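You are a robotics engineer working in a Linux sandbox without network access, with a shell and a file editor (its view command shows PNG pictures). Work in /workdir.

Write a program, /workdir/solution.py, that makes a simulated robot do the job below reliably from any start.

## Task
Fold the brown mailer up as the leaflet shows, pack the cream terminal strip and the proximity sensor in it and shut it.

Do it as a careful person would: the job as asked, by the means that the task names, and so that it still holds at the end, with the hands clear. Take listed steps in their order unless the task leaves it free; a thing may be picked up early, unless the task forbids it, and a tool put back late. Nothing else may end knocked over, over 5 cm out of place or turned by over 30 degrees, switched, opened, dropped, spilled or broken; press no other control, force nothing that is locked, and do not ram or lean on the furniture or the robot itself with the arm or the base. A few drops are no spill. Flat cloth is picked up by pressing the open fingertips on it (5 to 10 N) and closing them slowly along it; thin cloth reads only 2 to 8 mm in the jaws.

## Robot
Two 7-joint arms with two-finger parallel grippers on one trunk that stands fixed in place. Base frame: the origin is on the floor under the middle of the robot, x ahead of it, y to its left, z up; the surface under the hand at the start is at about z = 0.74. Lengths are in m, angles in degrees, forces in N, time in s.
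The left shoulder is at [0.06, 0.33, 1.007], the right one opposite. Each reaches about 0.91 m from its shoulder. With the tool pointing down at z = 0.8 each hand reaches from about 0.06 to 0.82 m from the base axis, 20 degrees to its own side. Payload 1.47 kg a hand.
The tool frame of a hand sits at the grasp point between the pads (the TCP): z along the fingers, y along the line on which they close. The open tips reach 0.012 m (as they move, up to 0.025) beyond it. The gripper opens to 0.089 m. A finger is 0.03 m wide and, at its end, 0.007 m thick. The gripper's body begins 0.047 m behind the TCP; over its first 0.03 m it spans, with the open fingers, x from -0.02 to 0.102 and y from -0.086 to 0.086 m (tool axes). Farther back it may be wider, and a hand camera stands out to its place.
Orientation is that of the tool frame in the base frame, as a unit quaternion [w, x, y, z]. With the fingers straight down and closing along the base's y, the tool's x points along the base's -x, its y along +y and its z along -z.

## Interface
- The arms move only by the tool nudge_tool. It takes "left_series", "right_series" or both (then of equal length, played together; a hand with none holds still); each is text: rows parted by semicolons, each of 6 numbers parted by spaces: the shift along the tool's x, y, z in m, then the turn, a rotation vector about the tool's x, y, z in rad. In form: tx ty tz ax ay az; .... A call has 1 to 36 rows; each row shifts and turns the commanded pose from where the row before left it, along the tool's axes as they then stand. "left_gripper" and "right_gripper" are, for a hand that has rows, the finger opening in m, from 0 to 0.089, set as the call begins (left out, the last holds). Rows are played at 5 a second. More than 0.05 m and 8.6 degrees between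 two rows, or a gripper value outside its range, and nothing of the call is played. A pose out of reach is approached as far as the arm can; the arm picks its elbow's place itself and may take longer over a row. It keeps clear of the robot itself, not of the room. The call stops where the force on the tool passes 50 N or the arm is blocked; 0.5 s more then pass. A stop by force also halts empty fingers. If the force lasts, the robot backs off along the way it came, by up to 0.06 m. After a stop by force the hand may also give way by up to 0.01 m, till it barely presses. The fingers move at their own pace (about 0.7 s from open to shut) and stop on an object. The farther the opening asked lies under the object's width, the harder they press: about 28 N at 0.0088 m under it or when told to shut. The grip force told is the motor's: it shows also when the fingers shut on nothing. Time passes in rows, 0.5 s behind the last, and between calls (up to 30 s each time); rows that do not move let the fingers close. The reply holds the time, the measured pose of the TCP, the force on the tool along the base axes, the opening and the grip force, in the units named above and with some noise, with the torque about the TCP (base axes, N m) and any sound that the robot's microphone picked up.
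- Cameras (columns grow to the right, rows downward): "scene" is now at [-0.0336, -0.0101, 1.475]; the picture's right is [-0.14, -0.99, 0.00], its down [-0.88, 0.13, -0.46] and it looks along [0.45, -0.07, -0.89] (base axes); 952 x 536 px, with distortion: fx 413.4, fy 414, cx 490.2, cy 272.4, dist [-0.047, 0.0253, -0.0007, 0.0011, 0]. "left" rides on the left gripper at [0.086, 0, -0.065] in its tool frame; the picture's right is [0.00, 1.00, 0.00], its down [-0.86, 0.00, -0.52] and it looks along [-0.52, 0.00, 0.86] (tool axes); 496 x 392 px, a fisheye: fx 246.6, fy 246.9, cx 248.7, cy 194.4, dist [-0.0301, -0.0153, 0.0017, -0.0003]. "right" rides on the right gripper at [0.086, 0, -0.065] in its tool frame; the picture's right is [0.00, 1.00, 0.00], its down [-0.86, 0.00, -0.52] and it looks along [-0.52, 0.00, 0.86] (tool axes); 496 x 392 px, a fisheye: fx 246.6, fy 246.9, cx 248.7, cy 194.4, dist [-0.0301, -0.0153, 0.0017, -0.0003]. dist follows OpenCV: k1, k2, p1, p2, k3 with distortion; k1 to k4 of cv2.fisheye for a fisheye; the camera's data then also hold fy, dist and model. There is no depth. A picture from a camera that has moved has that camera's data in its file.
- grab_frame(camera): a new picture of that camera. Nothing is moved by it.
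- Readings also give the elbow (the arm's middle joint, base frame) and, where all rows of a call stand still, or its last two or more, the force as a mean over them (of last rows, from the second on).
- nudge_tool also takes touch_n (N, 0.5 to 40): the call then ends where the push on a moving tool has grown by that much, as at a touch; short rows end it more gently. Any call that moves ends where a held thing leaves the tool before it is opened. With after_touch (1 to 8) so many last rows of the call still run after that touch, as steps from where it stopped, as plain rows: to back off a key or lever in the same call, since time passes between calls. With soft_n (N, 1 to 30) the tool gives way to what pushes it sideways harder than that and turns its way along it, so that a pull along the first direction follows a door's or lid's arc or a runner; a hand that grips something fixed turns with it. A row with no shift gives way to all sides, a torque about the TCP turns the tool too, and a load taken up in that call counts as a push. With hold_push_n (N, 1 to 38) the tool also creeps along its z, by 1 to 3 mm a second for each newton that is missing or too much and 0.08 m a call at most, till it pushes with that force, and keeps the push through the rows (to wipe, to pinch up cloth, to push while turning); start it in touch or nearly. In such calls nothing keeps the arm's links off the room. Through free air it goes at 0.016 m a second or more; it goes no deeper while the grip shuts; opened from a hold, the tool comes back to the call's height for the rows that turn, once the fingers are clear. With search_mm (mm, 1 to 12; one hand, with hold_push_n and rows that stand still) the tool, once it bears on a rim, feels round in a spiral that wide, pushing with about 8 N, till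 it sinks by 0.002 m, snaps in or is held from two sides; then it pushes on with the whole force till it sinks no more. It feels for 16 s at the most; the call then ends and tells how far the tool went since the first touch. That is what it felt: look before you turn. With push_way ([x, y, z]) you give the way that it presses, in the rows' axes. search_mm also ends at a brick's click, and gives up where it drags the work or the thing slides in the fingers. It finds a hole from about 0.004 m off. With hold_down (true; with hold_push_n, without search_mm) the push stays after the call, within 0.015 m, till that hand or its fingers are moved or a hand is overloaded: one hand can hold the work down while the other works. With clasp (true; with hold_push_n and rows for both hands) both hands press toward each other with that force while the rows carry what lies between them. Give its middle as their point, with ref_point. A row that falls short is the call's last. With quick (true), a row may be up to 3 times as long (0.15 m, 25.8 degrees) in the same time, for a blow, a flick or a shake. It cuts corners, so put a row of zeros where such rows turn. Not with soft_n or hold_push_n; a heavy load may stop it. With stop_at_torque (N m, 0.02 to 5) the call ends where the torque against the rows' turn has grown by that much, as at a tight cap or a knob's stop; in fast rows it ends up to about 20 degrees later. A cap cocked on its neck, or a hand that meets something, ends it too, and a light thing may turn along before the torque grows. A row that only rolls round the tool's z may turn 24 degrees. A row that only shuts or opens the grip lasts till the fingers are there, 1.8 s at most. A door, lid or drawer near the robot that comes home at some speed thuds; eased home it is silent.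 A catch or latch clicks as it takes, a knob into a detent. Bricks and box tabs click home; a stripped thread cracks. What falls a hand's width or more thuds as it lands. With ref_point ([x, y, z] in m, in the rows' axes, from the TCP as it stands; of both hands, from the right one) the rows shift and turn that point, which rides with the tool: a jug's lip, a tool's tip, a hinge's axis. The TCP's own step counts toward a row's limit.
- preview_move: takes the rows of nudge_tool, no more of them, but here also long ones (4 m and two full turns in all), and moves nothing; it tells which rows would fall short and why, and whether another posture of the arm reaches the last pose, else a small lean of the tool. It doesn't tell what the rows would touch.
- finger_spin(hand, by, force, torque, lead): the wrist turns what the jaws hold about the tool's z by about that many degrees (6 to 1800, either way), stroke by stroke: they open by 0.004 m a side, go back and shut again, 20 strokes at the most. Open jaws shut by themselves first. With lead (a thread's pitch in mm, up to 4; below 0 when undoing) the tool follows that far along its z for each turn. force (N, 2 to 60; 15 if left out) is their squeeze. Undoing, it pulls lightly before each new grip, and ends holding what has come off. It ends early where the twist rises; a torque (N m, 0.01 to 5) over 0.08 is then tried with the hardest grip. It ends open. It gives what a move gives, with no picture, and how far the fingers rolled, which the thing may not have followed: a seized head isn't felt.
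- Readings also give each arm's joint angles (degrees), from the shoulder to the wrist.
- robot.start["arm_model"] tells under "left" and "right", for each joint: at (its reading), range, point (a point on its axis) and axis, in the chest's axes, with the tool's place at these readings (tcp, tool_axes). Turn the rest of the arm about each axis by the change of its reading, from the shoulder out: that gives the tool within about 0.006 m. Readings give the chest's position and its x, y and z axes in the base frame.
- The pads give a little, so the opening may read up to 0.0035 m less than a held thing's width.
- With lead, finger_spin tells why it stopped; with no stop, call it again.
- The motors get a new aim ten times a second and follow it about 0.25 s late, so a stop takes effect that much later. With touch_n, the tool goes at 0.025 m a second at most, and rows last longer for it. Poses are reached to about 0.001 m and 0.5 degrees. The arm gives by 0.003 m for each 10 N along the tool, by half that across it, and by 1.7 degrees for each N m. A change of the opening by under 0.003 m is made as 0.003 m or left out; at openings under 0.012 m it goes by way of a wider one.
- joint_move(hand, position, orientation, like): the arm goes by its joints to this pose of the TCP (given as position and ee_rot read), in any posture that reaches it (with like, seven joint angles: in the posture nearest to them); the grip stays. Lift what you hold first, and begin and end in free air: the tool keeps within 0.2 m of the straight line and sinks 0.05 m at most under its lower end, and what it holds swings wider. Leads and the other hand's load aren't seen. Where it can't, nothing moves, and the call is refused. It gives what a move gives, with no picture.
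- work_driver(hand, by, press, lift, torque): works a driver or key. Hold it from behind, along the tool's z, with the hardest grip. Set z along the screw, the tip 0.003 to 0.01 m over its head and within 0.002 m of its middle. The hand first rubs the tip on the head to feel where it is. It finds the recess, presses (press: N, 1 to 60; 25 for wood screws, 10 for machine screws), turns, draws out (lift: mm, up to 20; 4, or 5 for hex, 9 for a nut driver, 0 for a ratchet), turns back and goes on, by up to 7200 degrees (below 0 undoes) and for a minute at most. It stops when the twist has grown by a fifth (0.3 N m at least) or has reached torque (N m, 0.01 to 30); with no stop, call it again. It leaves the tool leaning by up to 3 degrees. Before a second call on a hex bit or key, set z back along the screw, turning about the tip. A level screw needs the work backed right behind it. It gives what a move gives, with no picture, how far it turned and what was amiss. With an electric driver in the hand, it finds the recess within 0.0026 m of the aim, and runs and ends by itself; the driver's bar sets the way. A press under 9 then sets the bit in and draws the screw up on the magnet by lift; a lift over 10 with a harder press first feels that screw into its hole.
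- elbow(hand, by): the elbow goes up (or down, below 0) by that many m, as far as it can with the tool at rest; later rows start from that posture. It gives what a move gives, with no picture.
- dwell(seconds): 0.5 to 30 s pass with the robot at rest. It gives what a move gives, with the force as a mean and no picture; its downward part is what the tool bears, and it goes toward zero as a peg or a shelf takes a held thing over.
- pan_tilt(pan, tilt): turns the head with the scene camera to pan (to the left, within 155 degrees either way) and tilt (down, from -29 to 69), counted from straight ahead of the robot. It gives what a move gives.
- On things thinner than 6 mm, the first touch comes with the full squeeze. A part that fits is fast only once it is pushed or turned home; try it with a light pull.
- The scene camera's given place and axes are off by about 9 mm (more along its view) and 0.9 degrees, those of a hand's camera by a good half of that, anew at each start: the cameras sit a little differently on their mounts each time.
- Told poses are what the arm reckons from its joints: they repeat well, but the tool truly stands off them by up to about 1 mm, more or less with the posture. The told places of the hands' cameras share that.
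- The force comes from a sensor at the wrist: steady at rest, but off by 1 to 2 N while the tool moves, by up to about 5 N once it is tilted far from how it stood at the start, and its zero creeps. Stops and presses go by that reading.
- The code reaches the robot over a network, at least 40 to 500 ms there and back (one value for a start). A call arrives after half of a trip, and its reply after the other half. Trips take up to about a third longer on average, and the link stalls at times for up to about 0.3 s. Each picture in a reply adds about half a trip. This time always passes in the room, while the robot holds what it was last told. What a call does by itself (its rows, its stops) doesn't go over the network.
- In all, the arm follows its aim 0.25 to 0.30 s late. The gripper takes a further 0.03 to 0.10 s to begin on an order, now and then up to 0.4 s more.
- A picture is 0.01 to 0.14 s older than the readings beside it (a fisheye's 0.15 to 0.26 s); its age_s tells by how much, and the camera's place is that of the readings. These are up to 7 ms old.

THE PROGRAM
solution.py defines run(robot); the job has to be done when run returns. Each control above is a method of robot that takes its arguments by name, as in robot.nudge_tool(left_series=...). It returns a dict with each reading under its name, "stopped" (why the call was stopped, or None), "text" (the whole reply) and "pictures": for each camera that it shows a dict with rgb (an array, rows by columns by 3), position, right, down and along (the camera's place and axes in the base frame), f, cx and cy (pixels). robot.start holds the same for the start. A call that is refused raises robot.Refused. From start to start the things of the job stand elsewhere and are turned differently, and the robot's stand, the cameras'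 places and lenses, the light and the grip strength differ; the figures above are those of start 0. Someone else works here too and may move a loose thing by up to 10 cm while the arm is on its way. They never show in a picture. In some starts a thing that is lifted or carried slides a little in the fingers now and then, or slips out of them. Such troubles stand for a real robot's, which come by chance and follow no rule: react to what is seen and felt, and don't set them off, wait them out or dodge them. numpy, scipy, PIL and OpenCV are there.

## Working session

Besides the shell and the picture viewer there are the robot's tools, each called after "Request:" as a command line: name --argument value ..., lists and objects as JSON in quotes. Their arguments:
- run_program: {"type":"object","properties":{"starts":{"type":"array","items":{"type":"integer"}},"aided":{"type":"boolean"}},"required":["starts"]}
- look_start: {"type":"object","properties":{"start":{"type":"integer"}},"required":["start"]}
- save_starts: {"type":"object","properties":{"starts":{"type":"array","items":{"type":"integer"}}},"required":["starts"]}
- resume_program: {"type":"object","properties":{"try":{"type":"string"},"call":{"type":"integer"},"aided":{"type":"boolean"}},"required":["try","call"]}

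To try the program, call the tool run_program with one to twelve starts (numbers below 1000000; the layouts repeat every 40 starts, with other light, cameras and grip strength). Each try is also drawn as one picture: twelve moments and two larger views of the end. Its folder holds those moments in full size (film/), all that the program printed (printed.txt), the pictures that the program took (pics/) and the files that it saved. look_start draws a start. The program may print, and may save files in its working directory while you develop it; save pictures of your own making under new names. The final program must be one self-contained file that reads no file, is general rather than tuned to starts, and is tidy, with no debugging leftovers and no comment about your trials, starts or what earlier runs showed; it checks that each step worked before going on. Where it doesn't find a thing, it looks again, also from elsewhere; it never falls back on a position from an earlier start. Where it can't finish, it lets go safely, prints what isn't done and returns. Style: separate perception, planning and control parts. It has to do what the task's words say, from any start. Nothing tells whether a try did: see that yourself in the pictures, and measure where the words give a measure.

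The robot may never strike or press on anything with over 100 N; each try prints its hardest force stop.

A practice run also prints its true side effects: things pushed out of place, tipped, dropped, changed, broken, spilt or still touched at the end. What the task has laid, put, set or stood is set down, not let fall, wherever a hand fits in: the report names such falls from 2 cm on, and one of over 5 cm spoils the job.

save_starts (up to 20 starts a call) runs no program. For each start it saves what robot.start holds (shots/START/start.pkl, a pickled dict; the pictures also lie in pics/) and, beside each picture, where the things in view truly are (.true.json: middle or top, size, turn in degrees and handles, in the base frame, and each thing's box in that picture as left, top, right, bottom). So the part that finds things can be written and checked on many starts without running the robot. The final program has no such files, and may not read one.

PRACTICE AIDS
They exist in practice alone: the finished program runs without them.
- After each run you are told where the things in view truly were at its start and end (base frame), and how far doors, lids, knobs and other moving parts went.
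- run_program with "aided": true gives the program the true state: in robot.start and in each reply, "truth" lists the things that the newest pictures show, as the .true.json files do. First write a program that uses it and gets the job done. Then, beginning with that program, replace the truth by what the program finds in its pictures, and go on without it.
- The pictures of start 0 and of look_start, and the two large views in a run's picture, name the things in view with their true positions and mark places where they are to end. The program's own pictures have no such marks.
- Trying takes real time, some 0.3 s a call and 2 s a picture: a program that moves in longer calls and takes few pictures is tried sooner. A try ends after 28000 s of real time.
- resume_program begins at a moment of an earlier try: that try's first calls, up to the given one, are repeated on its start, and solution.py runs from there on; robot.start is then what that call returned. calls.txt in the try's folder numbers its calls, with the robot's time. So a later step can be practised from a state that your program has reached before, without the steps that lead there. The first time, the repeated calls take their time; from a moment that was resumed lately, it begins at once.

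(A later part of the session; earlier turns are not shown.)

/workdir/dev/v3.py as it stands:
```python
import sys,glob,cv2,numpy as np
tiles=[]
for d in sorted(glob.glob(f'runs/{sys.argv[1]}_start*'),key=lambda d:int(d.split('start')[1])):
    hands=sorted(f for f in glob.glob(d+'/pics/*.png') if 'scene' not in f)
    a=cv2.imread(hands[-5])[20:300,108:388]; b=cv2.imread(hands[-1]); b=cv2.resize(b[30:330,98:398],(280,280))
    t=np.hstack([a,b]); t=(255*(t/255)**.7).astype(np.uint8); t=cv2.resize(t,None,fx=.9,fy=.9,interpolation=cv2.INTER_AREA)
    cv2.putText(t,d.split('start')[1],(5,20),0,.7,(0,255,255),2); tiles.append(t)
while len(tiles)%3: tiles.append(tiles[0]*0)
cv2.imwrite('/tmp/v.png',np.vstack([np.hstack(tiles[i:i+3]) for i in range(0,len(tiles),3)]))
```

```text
truly, parts that move: brown mailer left back ear turns from 90 (shut) to 0 (open) degrees: 0 at the start, -4.5 to 138 on the way, 89.5 at the end; brown mailer left lid wing turns from 90 (shut) to 0 (open) degrees: 0 at the start, 0 to 172 on the way, 103.2 at the end; brown mailer left wall top turns from 90 (shut) to 0 (open) degrees: 0 at the start, 0 to 99.3 on the way, 86 at the end; brown mailer left inner wall turns from 90 (shut) to 0 (open) degrees: 0 at the start, 0 to 101.4 on the way, 93.3 at the end; brown mailer left outer wall turns from 90 (shut) to 0 (open) degrees: -0 at the start, -0 to 90.4 on the way, 89.6 at the end; brown mailer right wall top turns from 90 (shut) to 0 (open) degrees: 0 at the start, 0 to 99.3 on the way, 89.9 at the end; brown mailer right inner wall turns from 90 (shut) to 0 (open) degrees: 0 at the start, 0 to 109 on the way, 89.5 at the end; brown mailer right outer wall turns from 90 (shut) to 0 (open) degrees: -0 at the start, -0 to 90.4 on the way, 89.6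 at the end
The mailer is folded, packed and shut.

start 365: the program ran to its end; ended at 1076 s after 371 calls; force stops 0; side effects: none; picture: runs/088_start365/film.png
truly, at the start (base frame, m): brown mailer middle [0.374, -0.154, 0.741], turned -83.0 degrees; cream terminal strip middle [0.373, 0.235, 0.748], turned 81.0 degrees; brown mailer inside top [0.378, -0.153, 0.743], turned -83.0 degrees; proximity sensor middle [0.35, -0.441, 0.752], turned -86.0 degrees; brown mailer left lid wing middle [0.535, -0.029, 0.741], turned to 0.0 degrees (shut 90.0, open 0.0); brown mailer left back ear middle [0.446, -0.03, 0.741], turned to 0.0 degrees (shut 90.0, open 0.0); brown mailer left inner wall middle [0.351, 0.039, 0.741], turned to 0.0 degrees (shut 90.0, open 0.0); brown mailer left wall top middle [0.355, 0.005, 0.741], turned to 0.0 degrees (shut 90.0, open 0.0); brown mailer left outer wall middle [0.359, -0.03, 0.741], turned to -0.0 degrees (shut 90.0, open 0.0); brown mailer lid middle [0.547, -0.133, 0.741], turned to -0.0 degrees (shut 90.0, open 0.0); brown mailer back wall middle [0.461, -0.144, 0.741], turned to -0.0 degrees (shut 90.0, open 0.0); brown mailer tuck flap middle [0.629, -0.124, 0.741], turned to -0.0 degrees (shut 90.0, open 0.0); brown mailer left front ear middle [0.274, -0.05, 0.741], turned to -0.0 degrees (shut 90.0, open 0.0); brown mailer right inner wall middle [0.397, -0.347, 0.741], turned to 0.0 degrees (shut 90.0, open 0.0); mailer leaflet middle [0.787, -0.084, 0.873], turned -92.0 degrees; brown mailer right wall top middle [0.392, -0.313, 0.741], turned to 0.0 degrees (shut 90.0, open 0.0)
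truly, at the end (base frame, m): brown mailer middle [0.442, -0.042, 0.741], turned -83.0 degrees; grey t-shirt middle [0.557, 0.367, 0.784], its own corners (two of the hem, then the upper outer ends) [[0.566, 0.273, 0.744], [0.538, 0.378, 0.742], [0.686, 0.287, 0.752], [0.497, 0.298, 0.741]], the middle of its top edge [0.589, 0.478, 0.744], 12% lying open; brown mailer left wall top middle [0.432, 0.048, 0.805], turned to 88.4 degrees (shut 90.0, open 0.0); brown mailer right wall top middle [0.453, -0.132, 0.805], turned to 88.3 degrees (shut 90.0, open 0.0); yellow cloth middle [0.516, -0.579, 0.757], its own corners [[0.617, -0.554, 0.748], [0.597, -0.634, 0.741], [0.464, -0.615, 0.741], [0.467, -0.479, 0.741]], 29% lying open; brown mailer left outer wall middle [0.432, 0.051, 0.773], turned to 89.6 degrees (shut 90.0, open 0.0); brown mailer right outer wall middle [0.453, -0.135, 0.773], turned to 89.6 degrees (shut 90.0, open 0.0); brown mailer left inner wall middle [0.432, 0.044, 0.774], turned to 90.9 degrees (shut 90.0, open 0.0); brown mailer left lid wing middle [0.435, 0.034, 0.78], turned to 103.2 degrees (shut 90.0, open 0.0); brown mailer right inner wall middle [0.452, -0.128, 0.774], turned to 91.1 degrees (shut 90.0, open 0.0); folded grey t-shirt middle [0.403, 0.631, 0.769], turned -89.0 degrees; brown mailer lid middle [0.443, -0.042, 0.802], turned to 91.4 degrees (shut 90.0, open 0.0); brown mailer front wall middle [0.386, -0.049, 0.773], turned to 89.4 degrees (shut 90.0, open 0.0)
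truly, parts that move: brown mailer left lid wing turns from 90 (shut) to 0 (open) degrees: 0 at the start, -6.7 to 172 on the way, 103.2 at the end; brown mailer left back ear turns from 90 (shut) to 0 (open) degrees: 0 at the start, -3.4 to 133.1 on the way, 89.5 at the end; brown mailer left inner wall turns from 90 (shut) to 0 (open) degrees: 0 at the start, 0 to 109.7 on the way, 90.9 at the end; brown mailer left wall top turns from 90 (shut) to 0 (open) degrees: 0 at the start, 0 to 98.6 on the way, 88.4 at the end; brown mailer left outer wall turns from 90 (shut) to 0 (open) degrees: -0 at the start, -0 to 90.4 on the way, 89.6 at the end; brown mailer lid turns from 90 (shut) to 0 (open) degrees: -0 at the start, -1.5 to 91.4 on the way, 91.4 at the end; brown mailer back wall turns from 90 (shut) to 0 (open) degrees: -0 at the start, -0 to 137 on the way, 91 at the end; brown mailer tuck flap turns from 90 (shut) to 0 (open) degrees: -0 at the start, -0.2 to 121.2 on the way, 88.1 at the end
The mailer is folded, packed and shut.

start 366: the program ran to its end; ended at 934 s after 374 calls; force stops 0; side effects: none; picture: runs/088_start366/film.png
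truly, at the start (base frame, m): brown mailer middle [0.385, -0.051, 0.741], turned -93.0 degrees; cream terminal strip middle [0.385, 0.306, 0.748], turned -76.0 degrees; brown mailer inside top [0.389, -0.051, 0.743], turned -93.0 degrees; proximity sensor middle [0.378, -0.373, 0.752], turned -107.0 degrees; brown mailer left inner wall middle [0.394, 0.143, 0.741], turned to 0.0 degrees (shut 90.0, open 0.0); brown mailer left wall top middle [0.392, 0.109, 0.741], turned to 0.0 degrees (shut 90.0, open 0.0); brown mailer left outer wall middle [0.391, 0.074, 0.741], turned to -0.0 degrees (shut 90.0, open 0.0); brown mailer left back ear middle [0.477, 0.06, 0.741], turned to 0.0 degrees (shut 90.0, open 0.0); brown mailer left front ear middle [0.304, 0.068, 0.741], turned to -0.0 degrees (shut 90.0, open 0.0); brown mailer left lid wing middle [0.564, 0.046, 0.741], turned to 0.0 degrees (shut 90.0, open 0.0); brown mailer right wall top middle [0.378, -0.211, 0.741], turned to 0.0 degrees (shut 90.0, open 0.0); brown mailer right outer wall middle [0.379, -0.176, 0.741], turned to -0.0 degrees (shut 90.0, open 0.0); brown mailer right inner wall middle [0.376, -0.245, 0.741], turned to 0.0 degrees (shut 90.0, open 0.0); brown mailer right back ear middle [0.466, -0.17, 0.741], turned to 0.0 degrees (shut 90.0, open 0.0); brown mailer right front ear middle [0.293, -0.162, 0.741], turned to -0.0 degrees (shut 90.0, open 0.0); brown mailer back wall middle [0.473, -0.055, 0.741], turned to -0.0 degrees (shut 90.0, open 0.0)
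truly, at the end (base frame, m): grey t-shirt middle [0.557, 0.417, 0.784], its own corners (two of the hem, then the upper outer ends) [[0.566, 0.323, 0.744], [0.538, 0.428, 0.742], [0.686, 0.337, 0.752], [0.497, 0.348, 0.741]], the middle of its top edge [0.589, 0.528, 0.744], 12% lying open; brown mailer left wall top middle [0.421, 0.108, 0.805], turned to 86.3 degrees (shut 90.0, open 0.0); brown mailer right wall top middle [0.436, -0.072, 0.805], turned to 87.5 degrees (shut 90.0, open 0.0); yellow cloth middle [0.516, -0.529, 0.757], its own corners [[0.617, -0.504, 0.748], [0.597, -0.584, 0.741], [0.464, -0.565, 0.741], [0.467, -0.429, 0.741]], 29% lying open; brown mailer left outer wall middle [0.421, 0.112, 0.773], turned to 89.6 degrees (shut 90.0, open 0.0); brown mailer left inner wall middle [0.422, 0.104, 0.774], turned to 93.0 degrees (shut 90.0, open 0.0); brown mailer right outer wall middle [0.436, -0.075, 0.773], turned to 89.6 degrees (shut 90.0, open 0.0); brown mailer right inner wall middle [0.435, -0.068, 0.774], turned to 91.8 degrees (shut 90.0, open 0.0); folded grey t-shirt middle [0.403, 0.681, 0.769], turned -89.0 degrees; brown mailer lid middle [0.429, 0.018, 0.802], turned to 91.5 degrees (shut 90.0, open 0.0); mailer leaflet middle [0.759, -0.173, 0.873], turned -96.0 degrees; folded grey t-shirt middle [0.409, 0.688, 0.75], turned -91.0 degrees
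truly, parts that move: brown mailer left inner wall turns from 90 (shut) to 0 (open) degrees: 0 at the start, 0 to 109.2 on the way, 93 at the end; brown mailer left wall top turns from 90 (shut) to 0 (open) degrees: 0 at the start, 0 to 99.6 on the way, 86.3 at the end; brown mailer left outer wall turns from 90 (shut) to 0 (open) degrees: -0 at the start, -0 to 90.4 on the way, 89.6 at the end; brown mailer left back ear turns from 90 (shut) to 0 (open) degrees: 0 at the start, -3.9 to 136.3 on the way, 89.5 at the end; brown mailer left front ear turns from 90 (shut) to 0 (open) degrees: -0 at the start, -12.4 to 137.6 on the way, 89.5 at the end; brown mailer left lid wing turns from 90 (shut) to 0 (open) degrees: 0 at the start, -4.4 to 172 on the way, 103.2 at the end; brown mailer right wall top turns from 90 (shut) to 0 (open) degrees: 0 at the start, 0 to 99.2 on the way, 87.5 at the end; brown mailer right outer wall turns from 90 (shut) to 0 (open) degrees: -0 at the start, -0 to 90.4 on the way, 89.6 at the end
The mailer is folded, packed and shut.

start 368: the program ran to its end; ended at 953 s after 375 calls; force stops 0; side effects: none; picture: runs/088_start368/film.png
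truly, at the start (base frame, m): brown mailer middle [0.312, -0.092, 0.741], turned -99.0 degrees; cream terminal strip middle [0.382, 0.216, 0.748], turned -102.0 degrees; brown mailer inside top [0.316, -0.093, 0.743], turned -99.0 degrees; proximity sensor middle [0.372, -0.416, 0.752], turned -61.0 degrees; brown mailer left back ear middle [0.415, 0.008, 0.741], turned to 0.0 degrees (shut 90.0, open 0.0); brown mailer left lid wing middle [0.501, -0.015, 0.741], turned to 0.0 degrees (shut 90.0, open 0.0); brown mailer left outer wall middle [0.331, 0.031, 0.741], turned to -0.0 degrees (shut 90.0, open 0.0); brown mailer left wall top middle [0.336, 0.066, 0.741], turned to 0.0 degrees (shut 90.0, open 0.0); brown mailer left inner wall middle [0.341, 0.099, 0.741], turned to 0.0 degrees (shut 90.0, open 0.0); brown mailer back wall middle [0.399, -0.106, 0.741], turned to -0.0 degrees (shut 90.0, open 0.0); brown mailer lid middle [0.485, -0.119, 0.741], turned to -0.0 degrees (shut 90.0, open 0.0); brown mailer right lid wing middle [0.469, -0.223, 0.741], turned to 0.0 degrees (shut 90.0, open 0.0); yellow cloth middle [0.516, -0.529, 0.757], its own corners [[0.617, -0.504, 0.748], [0.597, -0.584, 0.741], [0.464, -0.565, 0.741], [0.467, -0.429, 0.741]], 29% lying open; brown mailer right back ear middle [0.381, -0.219, 0.741], turned to 0.0 degrees (shut 90.0, open 0.0); brown mailer tuck flap middle [0.566, -0.131, 0.741], turned to -0.0 degrees (shut 90.0, open 0.0); brown mailer right inner wall middle [0.283, -0.284, 0.741], turned to 0.0 degrees (shut 90.0, open 0.0)
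truly, at the end (base frame, m): brown mailer middle [0.432, -0.071, 0.741], turned -86.0 degrees; yellow cloth middle [0.516, -0.529, 0.757], its own corners [[0.617, -0.504, 0.748], [0.597, -0.584, 0.741], [0.464, -0.565, 0.741], [0.467, -0.429, 0.741]], 29% lying open; grey t-shirt middle [0.557, 0.417, 0.784], its own corners (two of the hem, then the upper outer ends) [[0.566, 0.323, 0.744], [0.538, 0.428, 0.742], [0.686, 0.337, 0.752], [0.497, 0.348, 0.741]], the middle of its top edge [0.589, 0.528, 0.744], 12% lying open; brown mailer left wall top middle [0.426, 0.019, 0.805], turned to 86.5 degrees (shut 90.0, open 0.0); brown mailer right wall top middle [0.438, -0.161, 0.805], turned to 82.9 degrees (shut 90.0, open 0.0); brown mailer left outer wall middle [0.426, 0.022, 0.773], turned to 89.6 degrees (shut 90.0, open 0.0); brown mailer right outer wall middle [0.439, -0.164, 0.773], turned to 89.6 degrees (shut 90.0, open 0.0); brown mailer left inner wall middle [0.426, 0.015, 0.774], turned to 92.9 degrees (shut 90.0, open 0.0); brown mailer right inner wall middle [0.438, -0.157, 0.774], turned to 96.4 degrees (shut 90.0, open 0.0); brown mailer lid middle [0.433, -0.071, 0.802], turned to 91.4 degrees (shut 90.0, open 0.0)
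truly, parts that move: brown mailer left back ear turns from 90 (shut) to 0 (open) degrees: 0 at the start, -5.1 to 134.2 on the way, 89.5 at the end; brown mailer left lid wing turns from 90 (shut) to 0 (open) degrees: 0 at the start, 0 to 172 on the way, 103.2 at the end; brown mailer left outer wall turns from 90 (shut) to 0 (open) degrees: -0 at the start, -0 to 90.4 on the way, 89.6 at the end; brown mailer left wall top turns from 90 (shut) to 0 (open) degrees: 0 at the start, 0 to 99.3 on the way, 86.5 at the end; brown mailer left inner wall turns from 90 (shut) to 0 (open) degrees: 0 at the start, 0 to 107.9 on the way, 92.9 at the end; brown mailer back wall turns from 90 (shut) to 0 (open) degrees: -0 at the start, -0 to 138.1 on the way, 91 at the end; brown mailer lid turns from 90 (shut) to 0 (open) degrees: -0 at the start, -1.6 to 91.5 on the way, 91.4 at the end; brown mailer right lid wing turns from 90 (shut) to 0 (open) degrees: 0 at the start, -7 to 172 on the way, 103.2 at the end
The mailer is folded, packed and shut.

start 369: the program ran to its end; ended at 920 s after 378 calls; force stops 0; side effects: none; picture: runs/088_start369/film.png
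truly, at the start (base frame, m): brown mailer middle [0.347, -0.18, 0.741], turned -106.0 degrees; cream terminal strip middle [0.372, 0.151, 0.748], turned -88.0 degrees; brown mailer inside top [0.351, -0.181, 0.743], turned -106.0 degrees; proximity sensor middle [0.363, -0.47, 0.752], turned -68.0 degrees; brown mailer left inner wall middle [0.4, 0.007, 0.741], turned to 0.0 degrees (shut 90.0, open 0.0); brown mailer left wall top middle [0.391, -0.026, 0.741], turned to 0.0 degrees (shut 90.0, open 0.0); brown mailer left back ear middle [0.462, -0.093, 0.741], turned to 0.0 degrees (shut 90.0, open 0.0); brown mailer left outer wall middle [0.381, -0.059, 0.741], turned to -0.0 degrees (shut 90.0, open 0.0); brown mailer left lid wing middle [0.544, -0.126, 0.741], turned to 0.0 degrees (shut 90.0, open 0.0); brown mailer left front ear middle [0.295, -0.045, 0.741], turned to -0.0 degrees (shut 90.0, open 0.0); brown mailer back wall middle [0.432, -0.204, 0.741], turned to -0.0 degrees (shut 90.0, open 0.0); brown mailer lid middle [0.515, -0.228, 0.741], turned to -0.0 degrees (shut 90.0, open 0.0); mailer leaflet middle [0.768, -0.072, 0.873], turned -96.0 degrees; yellow cloth middle [0.516, -0.63, 0.757], its own corners [[0.617, -0.604, 0.748], [0.596, -0.685, 0.741], [0.464, -0.665, 0.741], [0.467, -0.529, 0.741]], 29% lying open; brown mailer front wall middle [0.263, -0.155, 0.741], turned to 0.0 degrees (shut 90.0, open 0.0); brown mailer right inner wall middle [0.294, -0.366, 0.741], turned to 0.0 degrees (shut 90.0, open 0.0)
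truly, at the end (base frame, m): brown mailer middle [0.413, -0.133, 0.741], turned -87.0 degrees; grey t-shirt middle [0.557, 0.317, 0.784], its own corners (two of the hem, then the upper outer ends) [[0.566, 0.223, 0.744], [0.538, 0.327, 0.742], [0.686, 0.236, 0.752], [0.498, 0.248, 0.741]], the middle of its top edge [0.59, 0.427, 0.744], 12% lying open; yellow cloth middle [0.516, -0.63, 0.757], its own corners [[0.617, -0.604, 0.748], [0.596, -0.685, 0.741], [0.464, -0.665, 0.741], [0.467, -0.529, 0.741]], 29% lying open; brown mailer right wall top middle [0.419, -0.223, 0.805], turned to 85.1 degrees (shut 90.0, open 0.0); brown mailer right outer wall middle [0.419, -0.226, 0.773], turned to 89.6 degrees (shut 90.0, open 0.0); brown mailer right inner wall middle [0.419, -0.219, 0.774], turned to 94.2 degrees (shut 90.0, open 0.0); brown mailer left wall top middle [0.408, -0.043, 0.805], turned to 85.2 degrees (shut 90.0, open 0.0); brown mailer left outer wall middle [0.408, -0.04, 0.773], turned to 89.6 degrees (shut 90.0, open 0.0); brown mailer left inner wall middle [0.408, -0.047, 0.774], turned to 94.1 degrees (shut 90.0, open 0.0); brown mailer left lid wing middle [0.41, -0.056, 0.78], turned to 103.2 degrees (shut 90.0, open 0.0); brown mailer lid middle [0.414, -0.133, 0.802], turned to 91.3 degrees (shut 90.0, open 0.0); folded grey t-shirt middle [0.404, 0.581, 0.769], turned -89.0 degrees
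truly, parts that move: brown mailer left inner wall turns from 90 (shut) to 0 (open) degrees: 0 at the start, 0 to 108.7 on the way, 94.1 at the end; brown mailer left wall top turns from 90 (shut) to 0 (open) degrees: 0 at the start, 0 to 99 on the way, 85.2 at the end; brown mailer left back ear turns from 90 (shut) to 0 (open) degrees: 0 at the start, -6.2 to 132.2 on the way, 89.5 at the end; brown mailer left outer wall turns from 90 (shut) to 0 (open) degrees: -0 at the start, -0 to 90.4 on the way, 89.6 at the end; brown mailer left lid wing turns from 90 (shut) to 0 (open) degrees: 0 at the start, 0 to 172 on the way, 103.2 at the end; brown mailer left front ear turns from 90 (shut) to 0 (open) degrees: -0 at the start, -12.2 to 152.4 on the way, 89.5 at the end; brown mailer back wall turns from 90 (shut) to 0 (open) degrees: -0 at the start, -0 to 138.8 on the way, 91.1 at the end; brown mailer lid turns from 90 (shut) to 0 (open) degrees: -0 at the start, -1.6 to 91.3 on the way, 91.3 at the end
The mailer is folded, packed and shut.

start 372: the program ran to its end; ended at 972 s after 374 calls; force stops 0; side effects: none; picture: runs/088_start372/film.png
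truly, at the start (base frame, m): brown mailer middle [0.48, -0.134, 0.741], turned -112.0 degrees; cream terminal strip middle [0.434, 0.256, 0.748], turned 53.0 degrees; brown mailer inside top [0.484, -0.136, 0.743], turned -112.0 degrees; proximity sensor middle [0.437, -0.441, 0.752], turned -106.0 degrees; brown mailer right inner wall middle [0.407, -0.314, 0.741], turned to 0.0 degrees (shut 90.0, open 0.0); brown mailer right wall top middle [0.42, -0.283, 0.741], turned to 0.0 degrees (shut 90.0, open 0.0); brown mailer right outer wall middle [0.433, -0.25, 0.741], turned to -0.0 degrees (shut 90.0, open 0.0); brown mailer right back ear middle [0.517, -0.273, 0.741], turned to 0.0 degrees (shut 90.0, open 0.0); brown mailer right front ear middle [0.357, -0.208, 0.741], turned to -0.0 degrees (shut 90.0, open 0.0); brown mailer right lid wing middle [0.603, -0.297, 0.741], turned to 0.0 degrees (shut 90.0, open 0.0); brown mailer left front ear middle [0.443, 0.005, 0.741], turned to -0.0 degrees (shut 90.0, open 0.0); brown mailer back wall middle [0.562, -0.167, 0.741], turned to -0.0 degrees (shut 90.0, open 0.0); brown mailer front wall middle [0.399, -0.101, 0.741], turned to 0.0 degrees (shut 90.0, open 0.0); brown mailer left wall top middle [0.54, 0.014, 0.741], turned to 0.0 degrees (shut 90.0, open 0.0); brown mailer left outer wall middle [0.527, -0.018, 0.741], turned to -0.0 degrees (shut 90.0, open 0.0); brown mailer left inner wall middle [0.553, 0.046, 0.741], turned to 0.0 degrees (shut 90.0, open 0.0)
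truly, at the end (base frame, m): brown mailer right wall top middle [0.471, -0.118, 0.805], turned to 90.1 degrees (shut 90.0, open 0.0); brown mailer left wall top middle [0.452, 0.062, 0.805], turned to 86.4 degrees (shut 90.0, open 0.0); grey t-shirt middle [0.657, 0.367, 0.784], its own corners (two of the hem, then the upper outer ends) [[0.666, 0.273, 0.744], [0.638, 0.378, 0.742], [0.786, 0.287, 0.752], [0.597, 0.298, 0.741]], the middle of its top edge [0.689, 0.478, 0.744], 12% lying open; brown mailer right outer wall middle [0.471, -0.121, 0.773], turned to 89.6 degrees (shut 90.0, open 0.0); brown mailer left outer wall middle [0.451, 0.065, 0.773], turned to 89.6 degrees (shut 90.0, open 0.0); brown mailer right inner wall middle [0.471, -0.114, 0.774], turned to 89.2 degrees (shut 90.0, open 0.0); brown mailer left inner wall middle [0.452, 0.058, 0.774], turned to 92.9 degrees (shut 90.0, open 0.0); brown mailer left lid wing middle [0.454, 0.048, 0.78], turned to 103.2 degrees (shut 90.0, open 0.0); yellow cloth middle [0.616, -0.579, 0.757], its own corners [[0.717, -0.554, 0.748], [0.697, -0.634, 0.741], [0.564, -0.615, 0.741], [0.567, -0.479, 0.741]], 29% lying open; folded grey t-shirt middle [0.503, 0.631, 0.769], turned -89.0 degrees; brown mailer lid middle [0.462, -0.028, 0.802], turned to 91.4 degrees (shut 90.0, open 0.0); brown mailer front wall middle [0.405, -0.034, 0.773], turned to 89.4 degrees (shut 90.0, open 0.0)
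truly, parts that move: brown mailer right inner wall turns from 90 (shut) to 0 (open) degrees: 0 at the start, 0 to 109.6 on the way, 89.2 at the end; brown mailer right wall top turns from 90 (shut) to 0 (open) degrees: 0 at the start, 0 to 99.5 on the way, 90.1 at the end; brown mailer right outer wall turns from 90 (shut) to 0 (open) degrees: -0 at the start, -0 to 90.4 on the way, 89.6 at the end; brown mailer right back ear turns from 90 (shut) to 0 (open) degrees: 0 at the start, -4 to 138.4 on the way, 89.5 at the end; brown mailer right front ear turns from 90 (shut) to 0 (open) degrees: -0 at the start, -12.6 to 141.9 on the way, 89.5 at the end; brown mailer right lid wing turns from 90 (shut) to 0 (open) degrees: 0 at the start, -6.7 to 172 on the way, 103.2 at the end; brown mailer left front ear turns from 90 (shut) to 0 (open) degrees: -0 at the start, -12.6 to 152.1 on the way, 89.5 at the end; brown mailer back wall turns from 90 (shut) to 0 (open) degrees: -0 at the start, -0 to 137.4 on the way, 91 at the end
The mailer is folded, packed and shut.

start 373: the program ran to its end; ended at 1136 s after 487 calls; force stops 0; side effects: none; picture: runs/088_start373/film.png
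truly, at the start (base frame, m): brown mailer middle [0.374, -0.197, 0.741], turned -77.0 degrees; cream terminal strip middle [0.36, 0.171, 0.748], turned -88.0 degrees; brown mailer inside top [0.378, -0.196, 0.743], turned -77.0 degrees; proximity sensor middle [0.36, -0.431, 0.752], turned -90.0 degrees; brown mailer left back ear middle [0.432, -0.065, 0.741], turned to 0.0 degrees (shut 90.0, open 0.0); brown mailer left lid wing middle [0.521, -0.055, 0.741], turned to 0.0 degrees (shut 90.0, open 0.0); brown mailer left wall top middle [0.338, -0.041, 0.741], turned to 0.0 degrees (shut 90.0, open 0.0); brown mailer left outer wall middle [0.346, -0.075, 0.741], turned to -0.0 degrees (shut 90.0, open 0.0); brown mailer left inner wall middle [0.33, -0.008, 0.741], turned to 0.0 degrees (shut 90.0, open 0.0); brown mailer back wall middle [0.46, -0.177, 0.741], turned to -0.0 degrees (shut 90.0, open 0.0); brown mailer lid middle [0.544, -0.158, 0.741], turned to -0.0 degrees (shut 90.0, open 0.0); brown mailer right inner wall middle [0.417, -0.386, 0.741], turned to 0.0 degrees (shut 90.0, open 0.0); yellow cloth middle [0.516, -0.58, 0.757], its own corners [[0.617, -0.554, 0.748], [0.596, -0.635, 0.741], [0.464, -0.615, 0.741], [0.467, -0.479, 0.741]], 29% lying open; brown mailer right wall top middle [0.41, -0.353, 0.741], turned to 0.0 degrees (shut 90.0, open 0.0); brown mailer tuck flap middle [0.624, -0.139, 0.741], turned to -0.0 degrees (shut 90.0, open 0.0); brown mailer left front ear middle [0.264, -0.104, 0.741], turned to -0.0 degrees (shut 90.0, open 0.0)
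truly, at the end (base frame, m): brown mailer middle [0.44, -0.104, 0.741], turned -82.0 degrees; grey t-shirt middle [0.557, 0.367, 0.784], its own corners (two of the hem, then the upper outer ends) [[0.566, 0.273, 0.744], [0.538, 0.377, 0.742], [0.686, 0.286, 0.752], [0.498, 0.298, 0.741]], the middle of its top edge [0.59, 0.477, 0.744], 12% lying open; yellow cloth middle [0.516, -0.58, 0.757], its own corners [[0.617, -0.554, 0.748], [0.596, -0.635, 0.741], [0.464, -0.615, 0.741], [0.467, -0.479, 0.741]], 29% lying open; brown mailer right wall top middle [0.453, -0.194, 0.805], turned to 85.2 degrees (shut 90.0, open 0.0); brown mailer left wall top middle [0.428, -0.015, 0.805], turned to 83.7 degrees (shut 90.0, open 0.0); brown mailer right outer wall middle [0.454, -0.197, 0.773], turned to 89.6 degrees (shut 90.0, open 0.0); brown mailer right inner wall middle [0.453, -0.19, 0.774], turned to 94.1 degrees (shut 90.0, open 0.0); brown mailer left outer wall middle [0.427, -0.012, 0.773], turned to 89.6 degrees (shut 90.0, open 0.0); brown mailer lid middle [0.441, -0.104, 0.802], turned to 91.5 degrees (shut 90.0, open 0.0); brown mailer front wall middle [0.384, -0.112, 0.773], turned to 89.4 degrees (shut 90.0, open 0.0)
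truly, parts that move: brown mailer left back ear turns from 90 (shut) to 0 (open) degrees: 0 at the start, -3.8 to 132.3 on the way, 89.5 at the end; brown mailer left lid wing turns from 90 (shut) to 0 (open) degrees: 0 at the start, -6.2 to 172 on the way, 103.2 at the end; brown mailer left wall top turns from 90 (shut) to 0 (open) degrees: 0 at the start, 0 to 98.5 on the way, 83.7 at the end; brown mailer left outer wall turns from 90 (shut) to 0 (open) degrees: -0 at the start, -0 to 90.4 on the way, 89.6 at the end; brown mailer left inner wall turns from 90 (shut) to 0 (open) degrees: 0 at the start, 0 to 108 on the way, 95.6 at the end; brown mailer back wall turns from 90 (shut) to 0 (open) degrees: -0 at the start, -0 to 137.2 on the way, 90.9 at the end; brown mailer lid turns from 90 (shut) to 0 (open) degrees: -0 at the start, -2 to 91.5 on the way, 91.5 at the end; brown mailer right inner wall turns from 90 (shut) to 0 (open) degrees: 0 at the start, 0 to 108.5 on the way, 94.1 at the end
Stopped: the lid does not stay shut. Not done: shut the lid.

start 374: the program ran to its end; ended at 950 s after 373 calls; force stops 0; side effects: none; picture: runs/088_start374/film.png
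truly, at the start (base frame, m): brown mailer middle [0.487, -0.086, 0.741], turned -79.0 degrees; cream terminal strip middle [0.451, 0.294, 0.748], turned 0.0 degrees; brown mailer inside top [0.491, -0.086, 0.743], turned -79.0 degrees; proximity sensor middle [0.467, -0.406, 0.752], turned -77.0 degrees; brown mailer left inner wall middle [0.451, 0.104, 0.741], turned to 0.0 degrees (shut 90.0, open 0.0); brown mailer left wall top middle [0.457, 0.071, 0.741], turned to 0.0 degrees (shut 90.0, open 0.0); brown mailer left outer wall middle [0.464, 0.036, 0.741], turned to -0.0 degrees (shut 90.0, open 0.0); brown mailer left front ear middle [0.381, 0.011, 0.741], turned to -0.0 degrees (shut 90.0, open 0.0); brown mailer left back ear middle [0.551, 0.043, 0.741], turned to 0.0 degrees (shut 90.0, open 0.0); brown mailer left lid wing middle [0.639, 0.049, 0.741], turned to 0.0 degrees (shut 90.0, open 0.0); brown mailer front wall middle [0.401, -0.103, 0.741], turned to 0.0 degrees (shut 90.0, open 0.0); brown mailer back wall middle [0.574, -0.07, 0.741], turned to -0.0 degrees (shut 90.0, open 0.0); brown mailer right front ear middle [0.423, -0.215, 0.741], turned to -0.0 degrees (shut 90.0, open 0.0); brown mailer right wall top middle [0.517, -0.244, 0.741], turned to 0.0 degrees (shut 90.0, open 0.0); brown mailer right inner wall middle [0.523, -0.277, 0.741], turned to 0.0 degrees (shut 90.0, open 0.0); brown mailer right outer wall middle [0.51, -0.209, 0.741], turned to -0.0 degrees (shut 90.0, open 0.0)
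truly, at the end (base frame, m): brown mailer left wall top middle [0.451, 0.121, 0.805], turned to 89.5 degrees (shut 90.0, open 0.0); grey t-shirt middle [0.657, 0.417, 0.784], its own corners (two of the hem, then the upper outer ends) [[0.666, 0.323, 0.744], [0.638, 0.428, 0.742], [0.786, 0.337, 0.752], [0.597, 0.348, 0.741]], the middle of its top edge [0.689, 0.528, 0.744], 12% lying open; brown mailer right wall top middle [0.476, -0.058, 0.805], turned to 86.8 degrees (shut 90.0, open 0.0); brown mailer left outer wall middle [0.451, 0.124, 0.773], turned to 89.6 degrees (shut 90.0, open 0.0); brown mailer left inner wall middle [0.452, 0.117, 0.774], turned to 89.9 degrees (shut 90.0, open 0.0); brown mailer right outer wall middle [0.477, -0.061, 0.773], turned to 89.6 degrees (shut 90.0, open 0.0); brown mailer left lid wing middle [0.454, 0.107, 0.78], turned to 103.2 degrees (shut 90.0, open 0.0); brown mailer right inner wall middle [0.476, -0.054, 0.774], turned to 92.5 degrees (shut 90.0, open 0.0); yellow cloth middle [0.616, -0.529, 0.757], its own corners [[0.717, -0.504, 0.748], [0.697, -0.584, 0.741], [0.564, -0.565, 0.741], [0.567, -0.429, 0.741]], 29% lying open; folded grey t-shirt middle [0.503, 0.681, 0.769], turned -89.0 degrees; brown mailer lid middle [0.464, 0.031, 0.802], turned to 91.5 degrees (shut 90.0, open 0.0); brown mailer front wall middle [0.407, 0.023, 0.773], turned to 89.4 degrees (shut 90.0, open 0.0); folded grey t-shirt middle [0.509, 0.688, 0.75], turned -91.0 degrees
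truly, parts that move: brown mailer left inner wall turns from 90 (shut) to 0 (open) degrees: 0 at the start, 0 to 107.6 on the way, 89.9 at the end; brown mailer left wall top turns from 90 (shut) to 0 (open) degrees: 0 at the start, 0 to 98.9 on the way, 89.5 at the end; brown mailer left outer wall turns from 90 (shut) to 0 (open) degrees: -0 at the start, -0 to 90.4 on the way, 89.6 at the end; brown mailer left front ear turns from 90 (shut) to 0 (open) degrees: -0 at the start, -12.6 to 144.8 on the way, 89.5 at the end; brown mailer left back ear turns from 90 (shut) to 0 (open) degrees: 0 at the start, -4.6 to 137.7 on the way, 89.5 at the end; brown mailer left lid wing turns from 90 (shut) to 0 (open) degrees: 0 at the start, 0 to 172 on the way, 103.2 at the end; brown mailer front wall turns from 90 (shut) to 0 (open) degrees: 0 at the start, 0 to 142.4 on the way, 89.4 at the end; brown mailer back wall turns from 90 (shut) to 0 (open) degrees: -0 at the start, -0 to 137.8 on the way, 90.9 at the end
The mailer is folded, packed and shut.

start 377: the program ran to its end; ended at 933 s after 379 calls; force stops 0; side effects: none; picture: runs/088_start377/film.png
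truly, at the start (base frame, m): brown mailer middle [0.355, -0.159, 0.741], turned -109.0 degrees; cream terminal strip middle [0.367, 0.198, 0.748], turned 135.0 degrees; brown mailer inside top [0.359, -0.16, 0.743], turned -109.0 degrees; proximity sensor middle [0.37, -0.475, 0.752], turned -118.0 degrees; brown mailer left back ear middle [0.474, -0.078, 0.741], turned to 0.0 degrees (shut 90.0, open 0.0); brown mailer left lid wing middle [0.554, -0.116, 0.741], turned to 0.0 degrees (shut 90.0, open 0.0); brown mailer left wall top middle [0.407, -0.007, 0.741], turned to 0.0 degrees (shut 90.0, open 0.0); brown mailer left inner wall middle [0.418, 0.025, 0.741], turned to 0.0 degrees (shut 90.0, open 0.0); brown mailer left outer wall middle [0.395, -0.04, 0.741], turned to -0.0 degrees (shut 90.0, open 0.0); brown mailer back wall middle [0.438, -0.187, 0.741], turned to -0.0 degrees (shut 90.0, open 0.0); mailer leaflet middle [0.776, -0.08, 0.873], turned -91.0 degrees; brown mailer lid middle [0.52, -0.215, 0.741], turned to -0.0 degrees (shut 90.0, open 0.0); brown mailer left front ear middle [0.31, -0.022, 0.741], turned to -0.0 degrees (shut 90.0, open 0.0); brown mailer right lid wing middle [0.486, -0.315, 0.741], turned to 0.0 degrees (shut 90.0, open 0.0); brown mailer right back ear middle [0.399, -0.295, 0.741], turned to 0.0 degrees (shut 90.0, open 0.0); brown mailer tuck flap middle [0.598, -0.242, 0.741], turned to -0.0 degrees (shut 90.0, open 0.0)
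truly, at the end (base frame, m): brown mailer middle [0.417, -0.089, 0.741], turned -84.0 degrees; grey t-shirt middle [0.557, 0.317, 0.784], its own corners (two of the hem, then the upper outer ends) [[0.566, 0.223, 0.744], [0.538, 0.328, 0.742], [0.686, 0.237, 0.752], [0.497, 0.248, 0.741]], the middle of its top edge [0.589, 0.428, 0.744], 12% lying open; brown mailer right wall top middle [0.427, -0.178, 0.805], turned to 86.9 degrees (shut 90.0, open 0.0); brown mailer left wall top middle [0.408, 0.001, 0.805], turned to 88.2 degrees (shut 90.0, open 0.0); yellow cloth middle [0.516, -0.629, 0.757], its own corners [[0.617, -0.604, 0.748], [0.597, -0.684, 0.741], [0.464, -0.665, 0.741], [0.467, -0.529, 0.741]], 29% lying open; brown mailer right outer wall middle [0.427, -0.182, 0.773], turned to 89.6 degrees (shut 90.0, open 0.0); brown mailer left outer wall middle [0.408, 0.004, 0.773], turned to 89.6 degrees (shut 90.0, open 0.0); brown mailer right inner wall middle [0.426, -0.175, 0.774], turned to 92.4 degrees (shut 90.0, open 0.0); brown mailer left lid wing middle [0.41, -0.012, 0.78], turned to 103.2 degrees (shut 90.0, open 0.0); brown mailer lid middle [0.418, -0.089, 0.802], turned to 91.4 degrees (shut 90.0, open 0.0); folded grey t-shirt middle [0.403, 0.581, 0.769], turned -89.0 degrees; brown mailer front wall middle [0.361, -0.095, 0.773], turned to 89.3 degrees (shut 90.0, open 0.0)
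truly, parts that move: brown mailer left back ear turns from 90 (shut) to 0 (open) degrees: 0 at the start, -4.5 to 136.2 on the way, 89.5 at the end; brown mailer left lid wing turns from 90 (shut) to 0 (open) degrees: 0 at the start, 0 to 172 on the way, 103.2 at the end; brown mailer left wall top turns from 90 (shut) to 0 (open) degrees: 0 at the start, 0 to 98.8 on the way, 88.2 at the end; brown mailer left inner wall turns from 90 (shut) to 0 (open) degrees: 0 at the start, 0 to 109.4 on the way, 91.2 at the end; brown mailer left outer wall turns from 90 (shut) to 0 (open) degrees: -0 at the start, -0 to 90.4 on the way, 89.6 at the end; brown mailer back wall turns from 90 (shut) to 0 (open) degrees: -0 at the start, -0 to 137.7 on the way, 91 at the end; brown mailer lid turns from 90 (shut) to 0 (open) degrees: -0 at the start, -1.4 to 91.4 on the way, 91.4 at the end; brown mailer left front ear turns from 90 (shut) to 0 (open) degrees: -0 at the start, -11.8 to 143.1 on the way, 89.5 at the end
The mailer is folded, packed and shut.

start 379: the program ran to its end; ended at 1100 s after 401 calls; force stops 0; side effects: none; picture: runs/088_start379/film.png
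truly, at the start (base frame, m): brown mailer middle [0.425, -0.171, 0.741], turned -114.0 degrees; cream terminal strip middle [0.427, 0.243, 0.748], turned -163.0 degrees; brown mailer inside top [0.428, -0.173, 0.743], turned -114.0 degrees; proximity sensor middle [0.414, -0.428, 0.752], turned -109.0 degrees; brown mailer left inner wall middle [0.505, 0.006, 0.741], turned to 0.0 degrees (shut 90.0, open 0.0); brown mailer left wall top middle [0.491, -0.025, 0.741], turned to 0.0 degrees (shut 90.0, open 0.0); brown mailer right inner wall middle [0.344, -0.348, 0.741], turned to 0.0 degrees (shut 90.0, open 0.0); brown mailer right back ear middle [0.456, -0.311, 0.741], turned to 0.0 degrees (shut 90.0, open 0.0); brown mailer left outer wall middle [0.476, -0.057, 0.741], turned to -0.0 degrees (shut 90.0, open 0.0); brown mailer right wall top middle [0.358, -0.316, 0.741], turned to 0.0 degrees (shut 90.0, open 0.0); brown mailer right outer wall middle [0.373, -0.285, 0.741], turned to -0.0 degrees (shut 90.0, open 0.0); brown mailer right lid wing middle [0.54, -0.339, 0.741], turned to 0.0 degrees (shut 90.0, open 0.0); brown mailer left front ear middle [0.393, -0.03, 0.741], turned to -0.0 degrees (shut 90.0, open 0.0); brown mailer left back ear middle [0.551, -0.102, 0.741], turned to 0.0 degrees (shut 90.0, open 0.0); yellow cloth middle [0.566, -0.58, 0.757], its own corners [[0.667, -0.554, 0.748], [0.646, -0.635, 0.741], [0.514, -0.615, 0.741], [0.517, -0.479, 0.741]], 29% lying open; brown mailer right front ear middle [0.298, -0.24, 0.741], turned to -0.0 degrees (shut 90.0, open 0.0)
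truly, at the end (base frame, m): grey t-shirt middle [0.607, 0.367, 0.784], its own corners (two of the hem, then the upper outer ends) [[0.616, 0.273, 0.744], [0.588, 0.377, 0.742], [0.736, 0.286, 0.752], [0.548, 0.298, 0.741]], the middle of its top edge [0.64, 0.477, 0.744], 12% lying open; brown mailer left wall top middle [0.452, 0.065, 0.805], turned to 86.0 degrees (shut 90.0, open 0.0); brown mailer right wall top middle [0.469, -0.115, 0.805], turned to 87.5 degrees (shut 90.0, open 0.0); brown mailer left outer wall middle [0.452, 0.068, 0.773], turned to 89.6 degrees (shut 90.0, open 0.0); brown mailer left inner wall middle [0.452, 0.061, 0.774], turned to 93.3 degrees (shut 90.0, open 0.0); brown mailer right outer wall middle [0.469, -0.118, 0.773], turned to 89.6 degrees (shut 90.0, open 0.0); brown mailer right inner wall middle [0.468, -0.111, 0.774], turned to 91.8 degrees (shut 90.0, open 0.0); yellow cloth middle [0.566, -0.58, 0.757], its own corners [[0.667, -0.554, 0.748], [0.646, -0.635, 0.741], [0.514, -0.615, 0.741], [0.517, -0.479, 0.741]], 29% lying open; folded grey t-shirt middle [0.454, 0.631, 0.769], turned -89.0 degrees; brown mailer lid middle [0.461, -0.025, 0.802], turned to 91.5 degrees (shut 90.0, open 0.0); folded grey t-shirt middle [0.459, 0.637, 0.75], turned -91.0 degrees; brown mailer front wall middle [0.404, -0.03, 0.773], turned to 89.4 degrees (shut 90.0, open 0.0)
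truly, parts that move: brown mailer left inner wall turns from 90 (shut) to 0 (open) degrees: 0 at the start, 0 to 110.3 on the way, 93.3 at the end; brown mailer left wall top turns from 90 (shut) to 0 (open) degrees: 0 at the start, 0 to 99.2 on the way, 86 at the end; brown mailer right inner wall turns from 90 (shut) to 0 (open) degrees: 0 at the start, 0 to 108.8 on the way, 91.8 at the end; brown mailer right back ear turns from 90 (shut) to 0 (open) degrees: 0 at the start, -4.2 to 132.7 on the way, 89.5 at the end; brown mailer left outer wall turns from 90 (shut) to 0 (open) degrees: -0 at the start, -0 to 90.4 on the way, 89.6 at the end; brown mailer right wall top turns from 90 (shut) to 0 (open) degrees: 0 at the start, 0 to 99.5 on the way, 87.5 at the end; brown mailer right outer wall turns from 90 (shut) to 0 (open) degrees: -0 at the start, -0 to 90.4 on the way, 89.6 at the end; brown mailer right lid wing turns from 90 (shut) to 0 (open) degrees: 0 at the start, -6.3 to 172 on the way, 103.2 at the end
The mailer is folded, packed and shut.
```

```bash
cd /workdir; python3 dev/v3.py 088; ls runs/088_start373 runs/088_start373/pics | tail -40; cat dev/lidall2.py | head -60; cat dev/v4.py
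```

```text
454_scene.json
454_scene.png
456_left.json
456_left.png
458_right.json
458_right.png
459_scene.json
459_scene.png
461_left.json
461_left.png
463_right.json
463_right.png
474_scene.json
474_scene.png
481_scene.json
481_scene.png
483_left.json
483_left.png
485_right.json
485_right.png
486_scene.json
486_scene.png
488_left.json
488_left.png
490_right.json
490_right.png
501_scene.json
501_scene.png
508_scene.json
508_scene.png
510_left.json
510_left.png
512_right.json
512_right.png
513_scene.json
513_scene.png
515_left.json
515_left.png
517_right.json
517_right.png
import sys,os
exec(open('/workdir/dev/lidchk.py').read().split("if __name__")[0])
from multiprocessing import Pool
BOX={'front': 90, 'back': 90, 'right back ear': 90, 'right front ear': 90, 'left back ear': 90, 'left front ear': 90, 'right outer': 90, 'right top': 85, 'right inner': 94, 'left outer': 90, 'left top': 85, 'left inner': 94}
def one(d):
    cv2.setNumThreads(1)
    fs=sorted(f[:-4] for f in glob.glob(d+'/pics/*.png'))[3:]
    s=Sight(); V=lambda f: s.view(f.split('_')[-1],pic(f))
    if [f.split('_')[-1] for f in fs[-7:]]!=['scene']+2*['scene','left','right']: return d+' -'
    v=V(fs[0]); m=s.fit([v],s.search(v,Mailer(450,0,0),range(-75,76,3)),30)
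    m=s.fit([V(f) for f in fs[1:9]],m,30,calibrate=True,reaches=(24,12,6,3,2))
    v=V(fs[-8]); fit=lambda g: s.fit([v],s.search(v,g,range(-9,10,3)),creases=('lid',))
    m=Mailer(450,0,7,{**BOX,'lid':2,'tuck':70,'left wing':103,'right wing':103}); m=max((fit(replace(m,y=y)) for y in (-100,0,100)),key=lambda g:s.agreement(v,g))
    j=Job.__new__(Job); j.sight,j.mailer,j.loose=s,m,('lid',); q=list(fs[-7:]); j.look=lambda c: V(q.pop(0)); out='%s %.0f %.0f %.1f'%(d[5:],m.x,m.y,m.yaw)
    for a in (((),LID_SHAPES),(NAME,LID_SHAPES),(NAME,)):
        t=time.process_time()
        try: j.find_mailer(*a)
        except Failed as f: out+=' FAILED'
        m=j.mailer; out+=' | %.0f %.0f %.1f lid %.1f t%d (%.0fs)'%(m.x,m.y,m.yaw,m.folds['lid'],m.folds['tuck'],time.process_time()-t)
    return out
if __name__=='__main__':
    ds=sorted(sum((glob.glob(f'runs/{r}_start*') for r in sys.argv[1:]),[]))
    with Pool(2) as p:
        for r in p.imap(one,ds): print(r,flush=True)
import sys,glob,cv2,numpy as np,os
rows=[]
for s in sys.argv[2:]:
    d=f'runs/{sys.argv[1]}_start{s}'
    hands=sorted(f for f in glob.glob(d+'/pics/*.png') if 'scene' not in f)[8:-4]
    t=[]
    for f in hands[:10]:
        a=cv2.resize(cv2.imread(f)[:,52:444],(160,160),interpolation=cv2.INTER_AREA); a=(255*(a/255)**.7).astype(np.uint8)
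        cv2.putText(a,s+' '+os.path.basename(f)[:5],(3,14),0,.45,(0,255,255),1); t.append(a)
    while len(t)<10: t.append(t[0]*0)
    rows.append(np.hstack(t))
cv2.imwrite('/tmp/v.png',np.vstack(rows))
```

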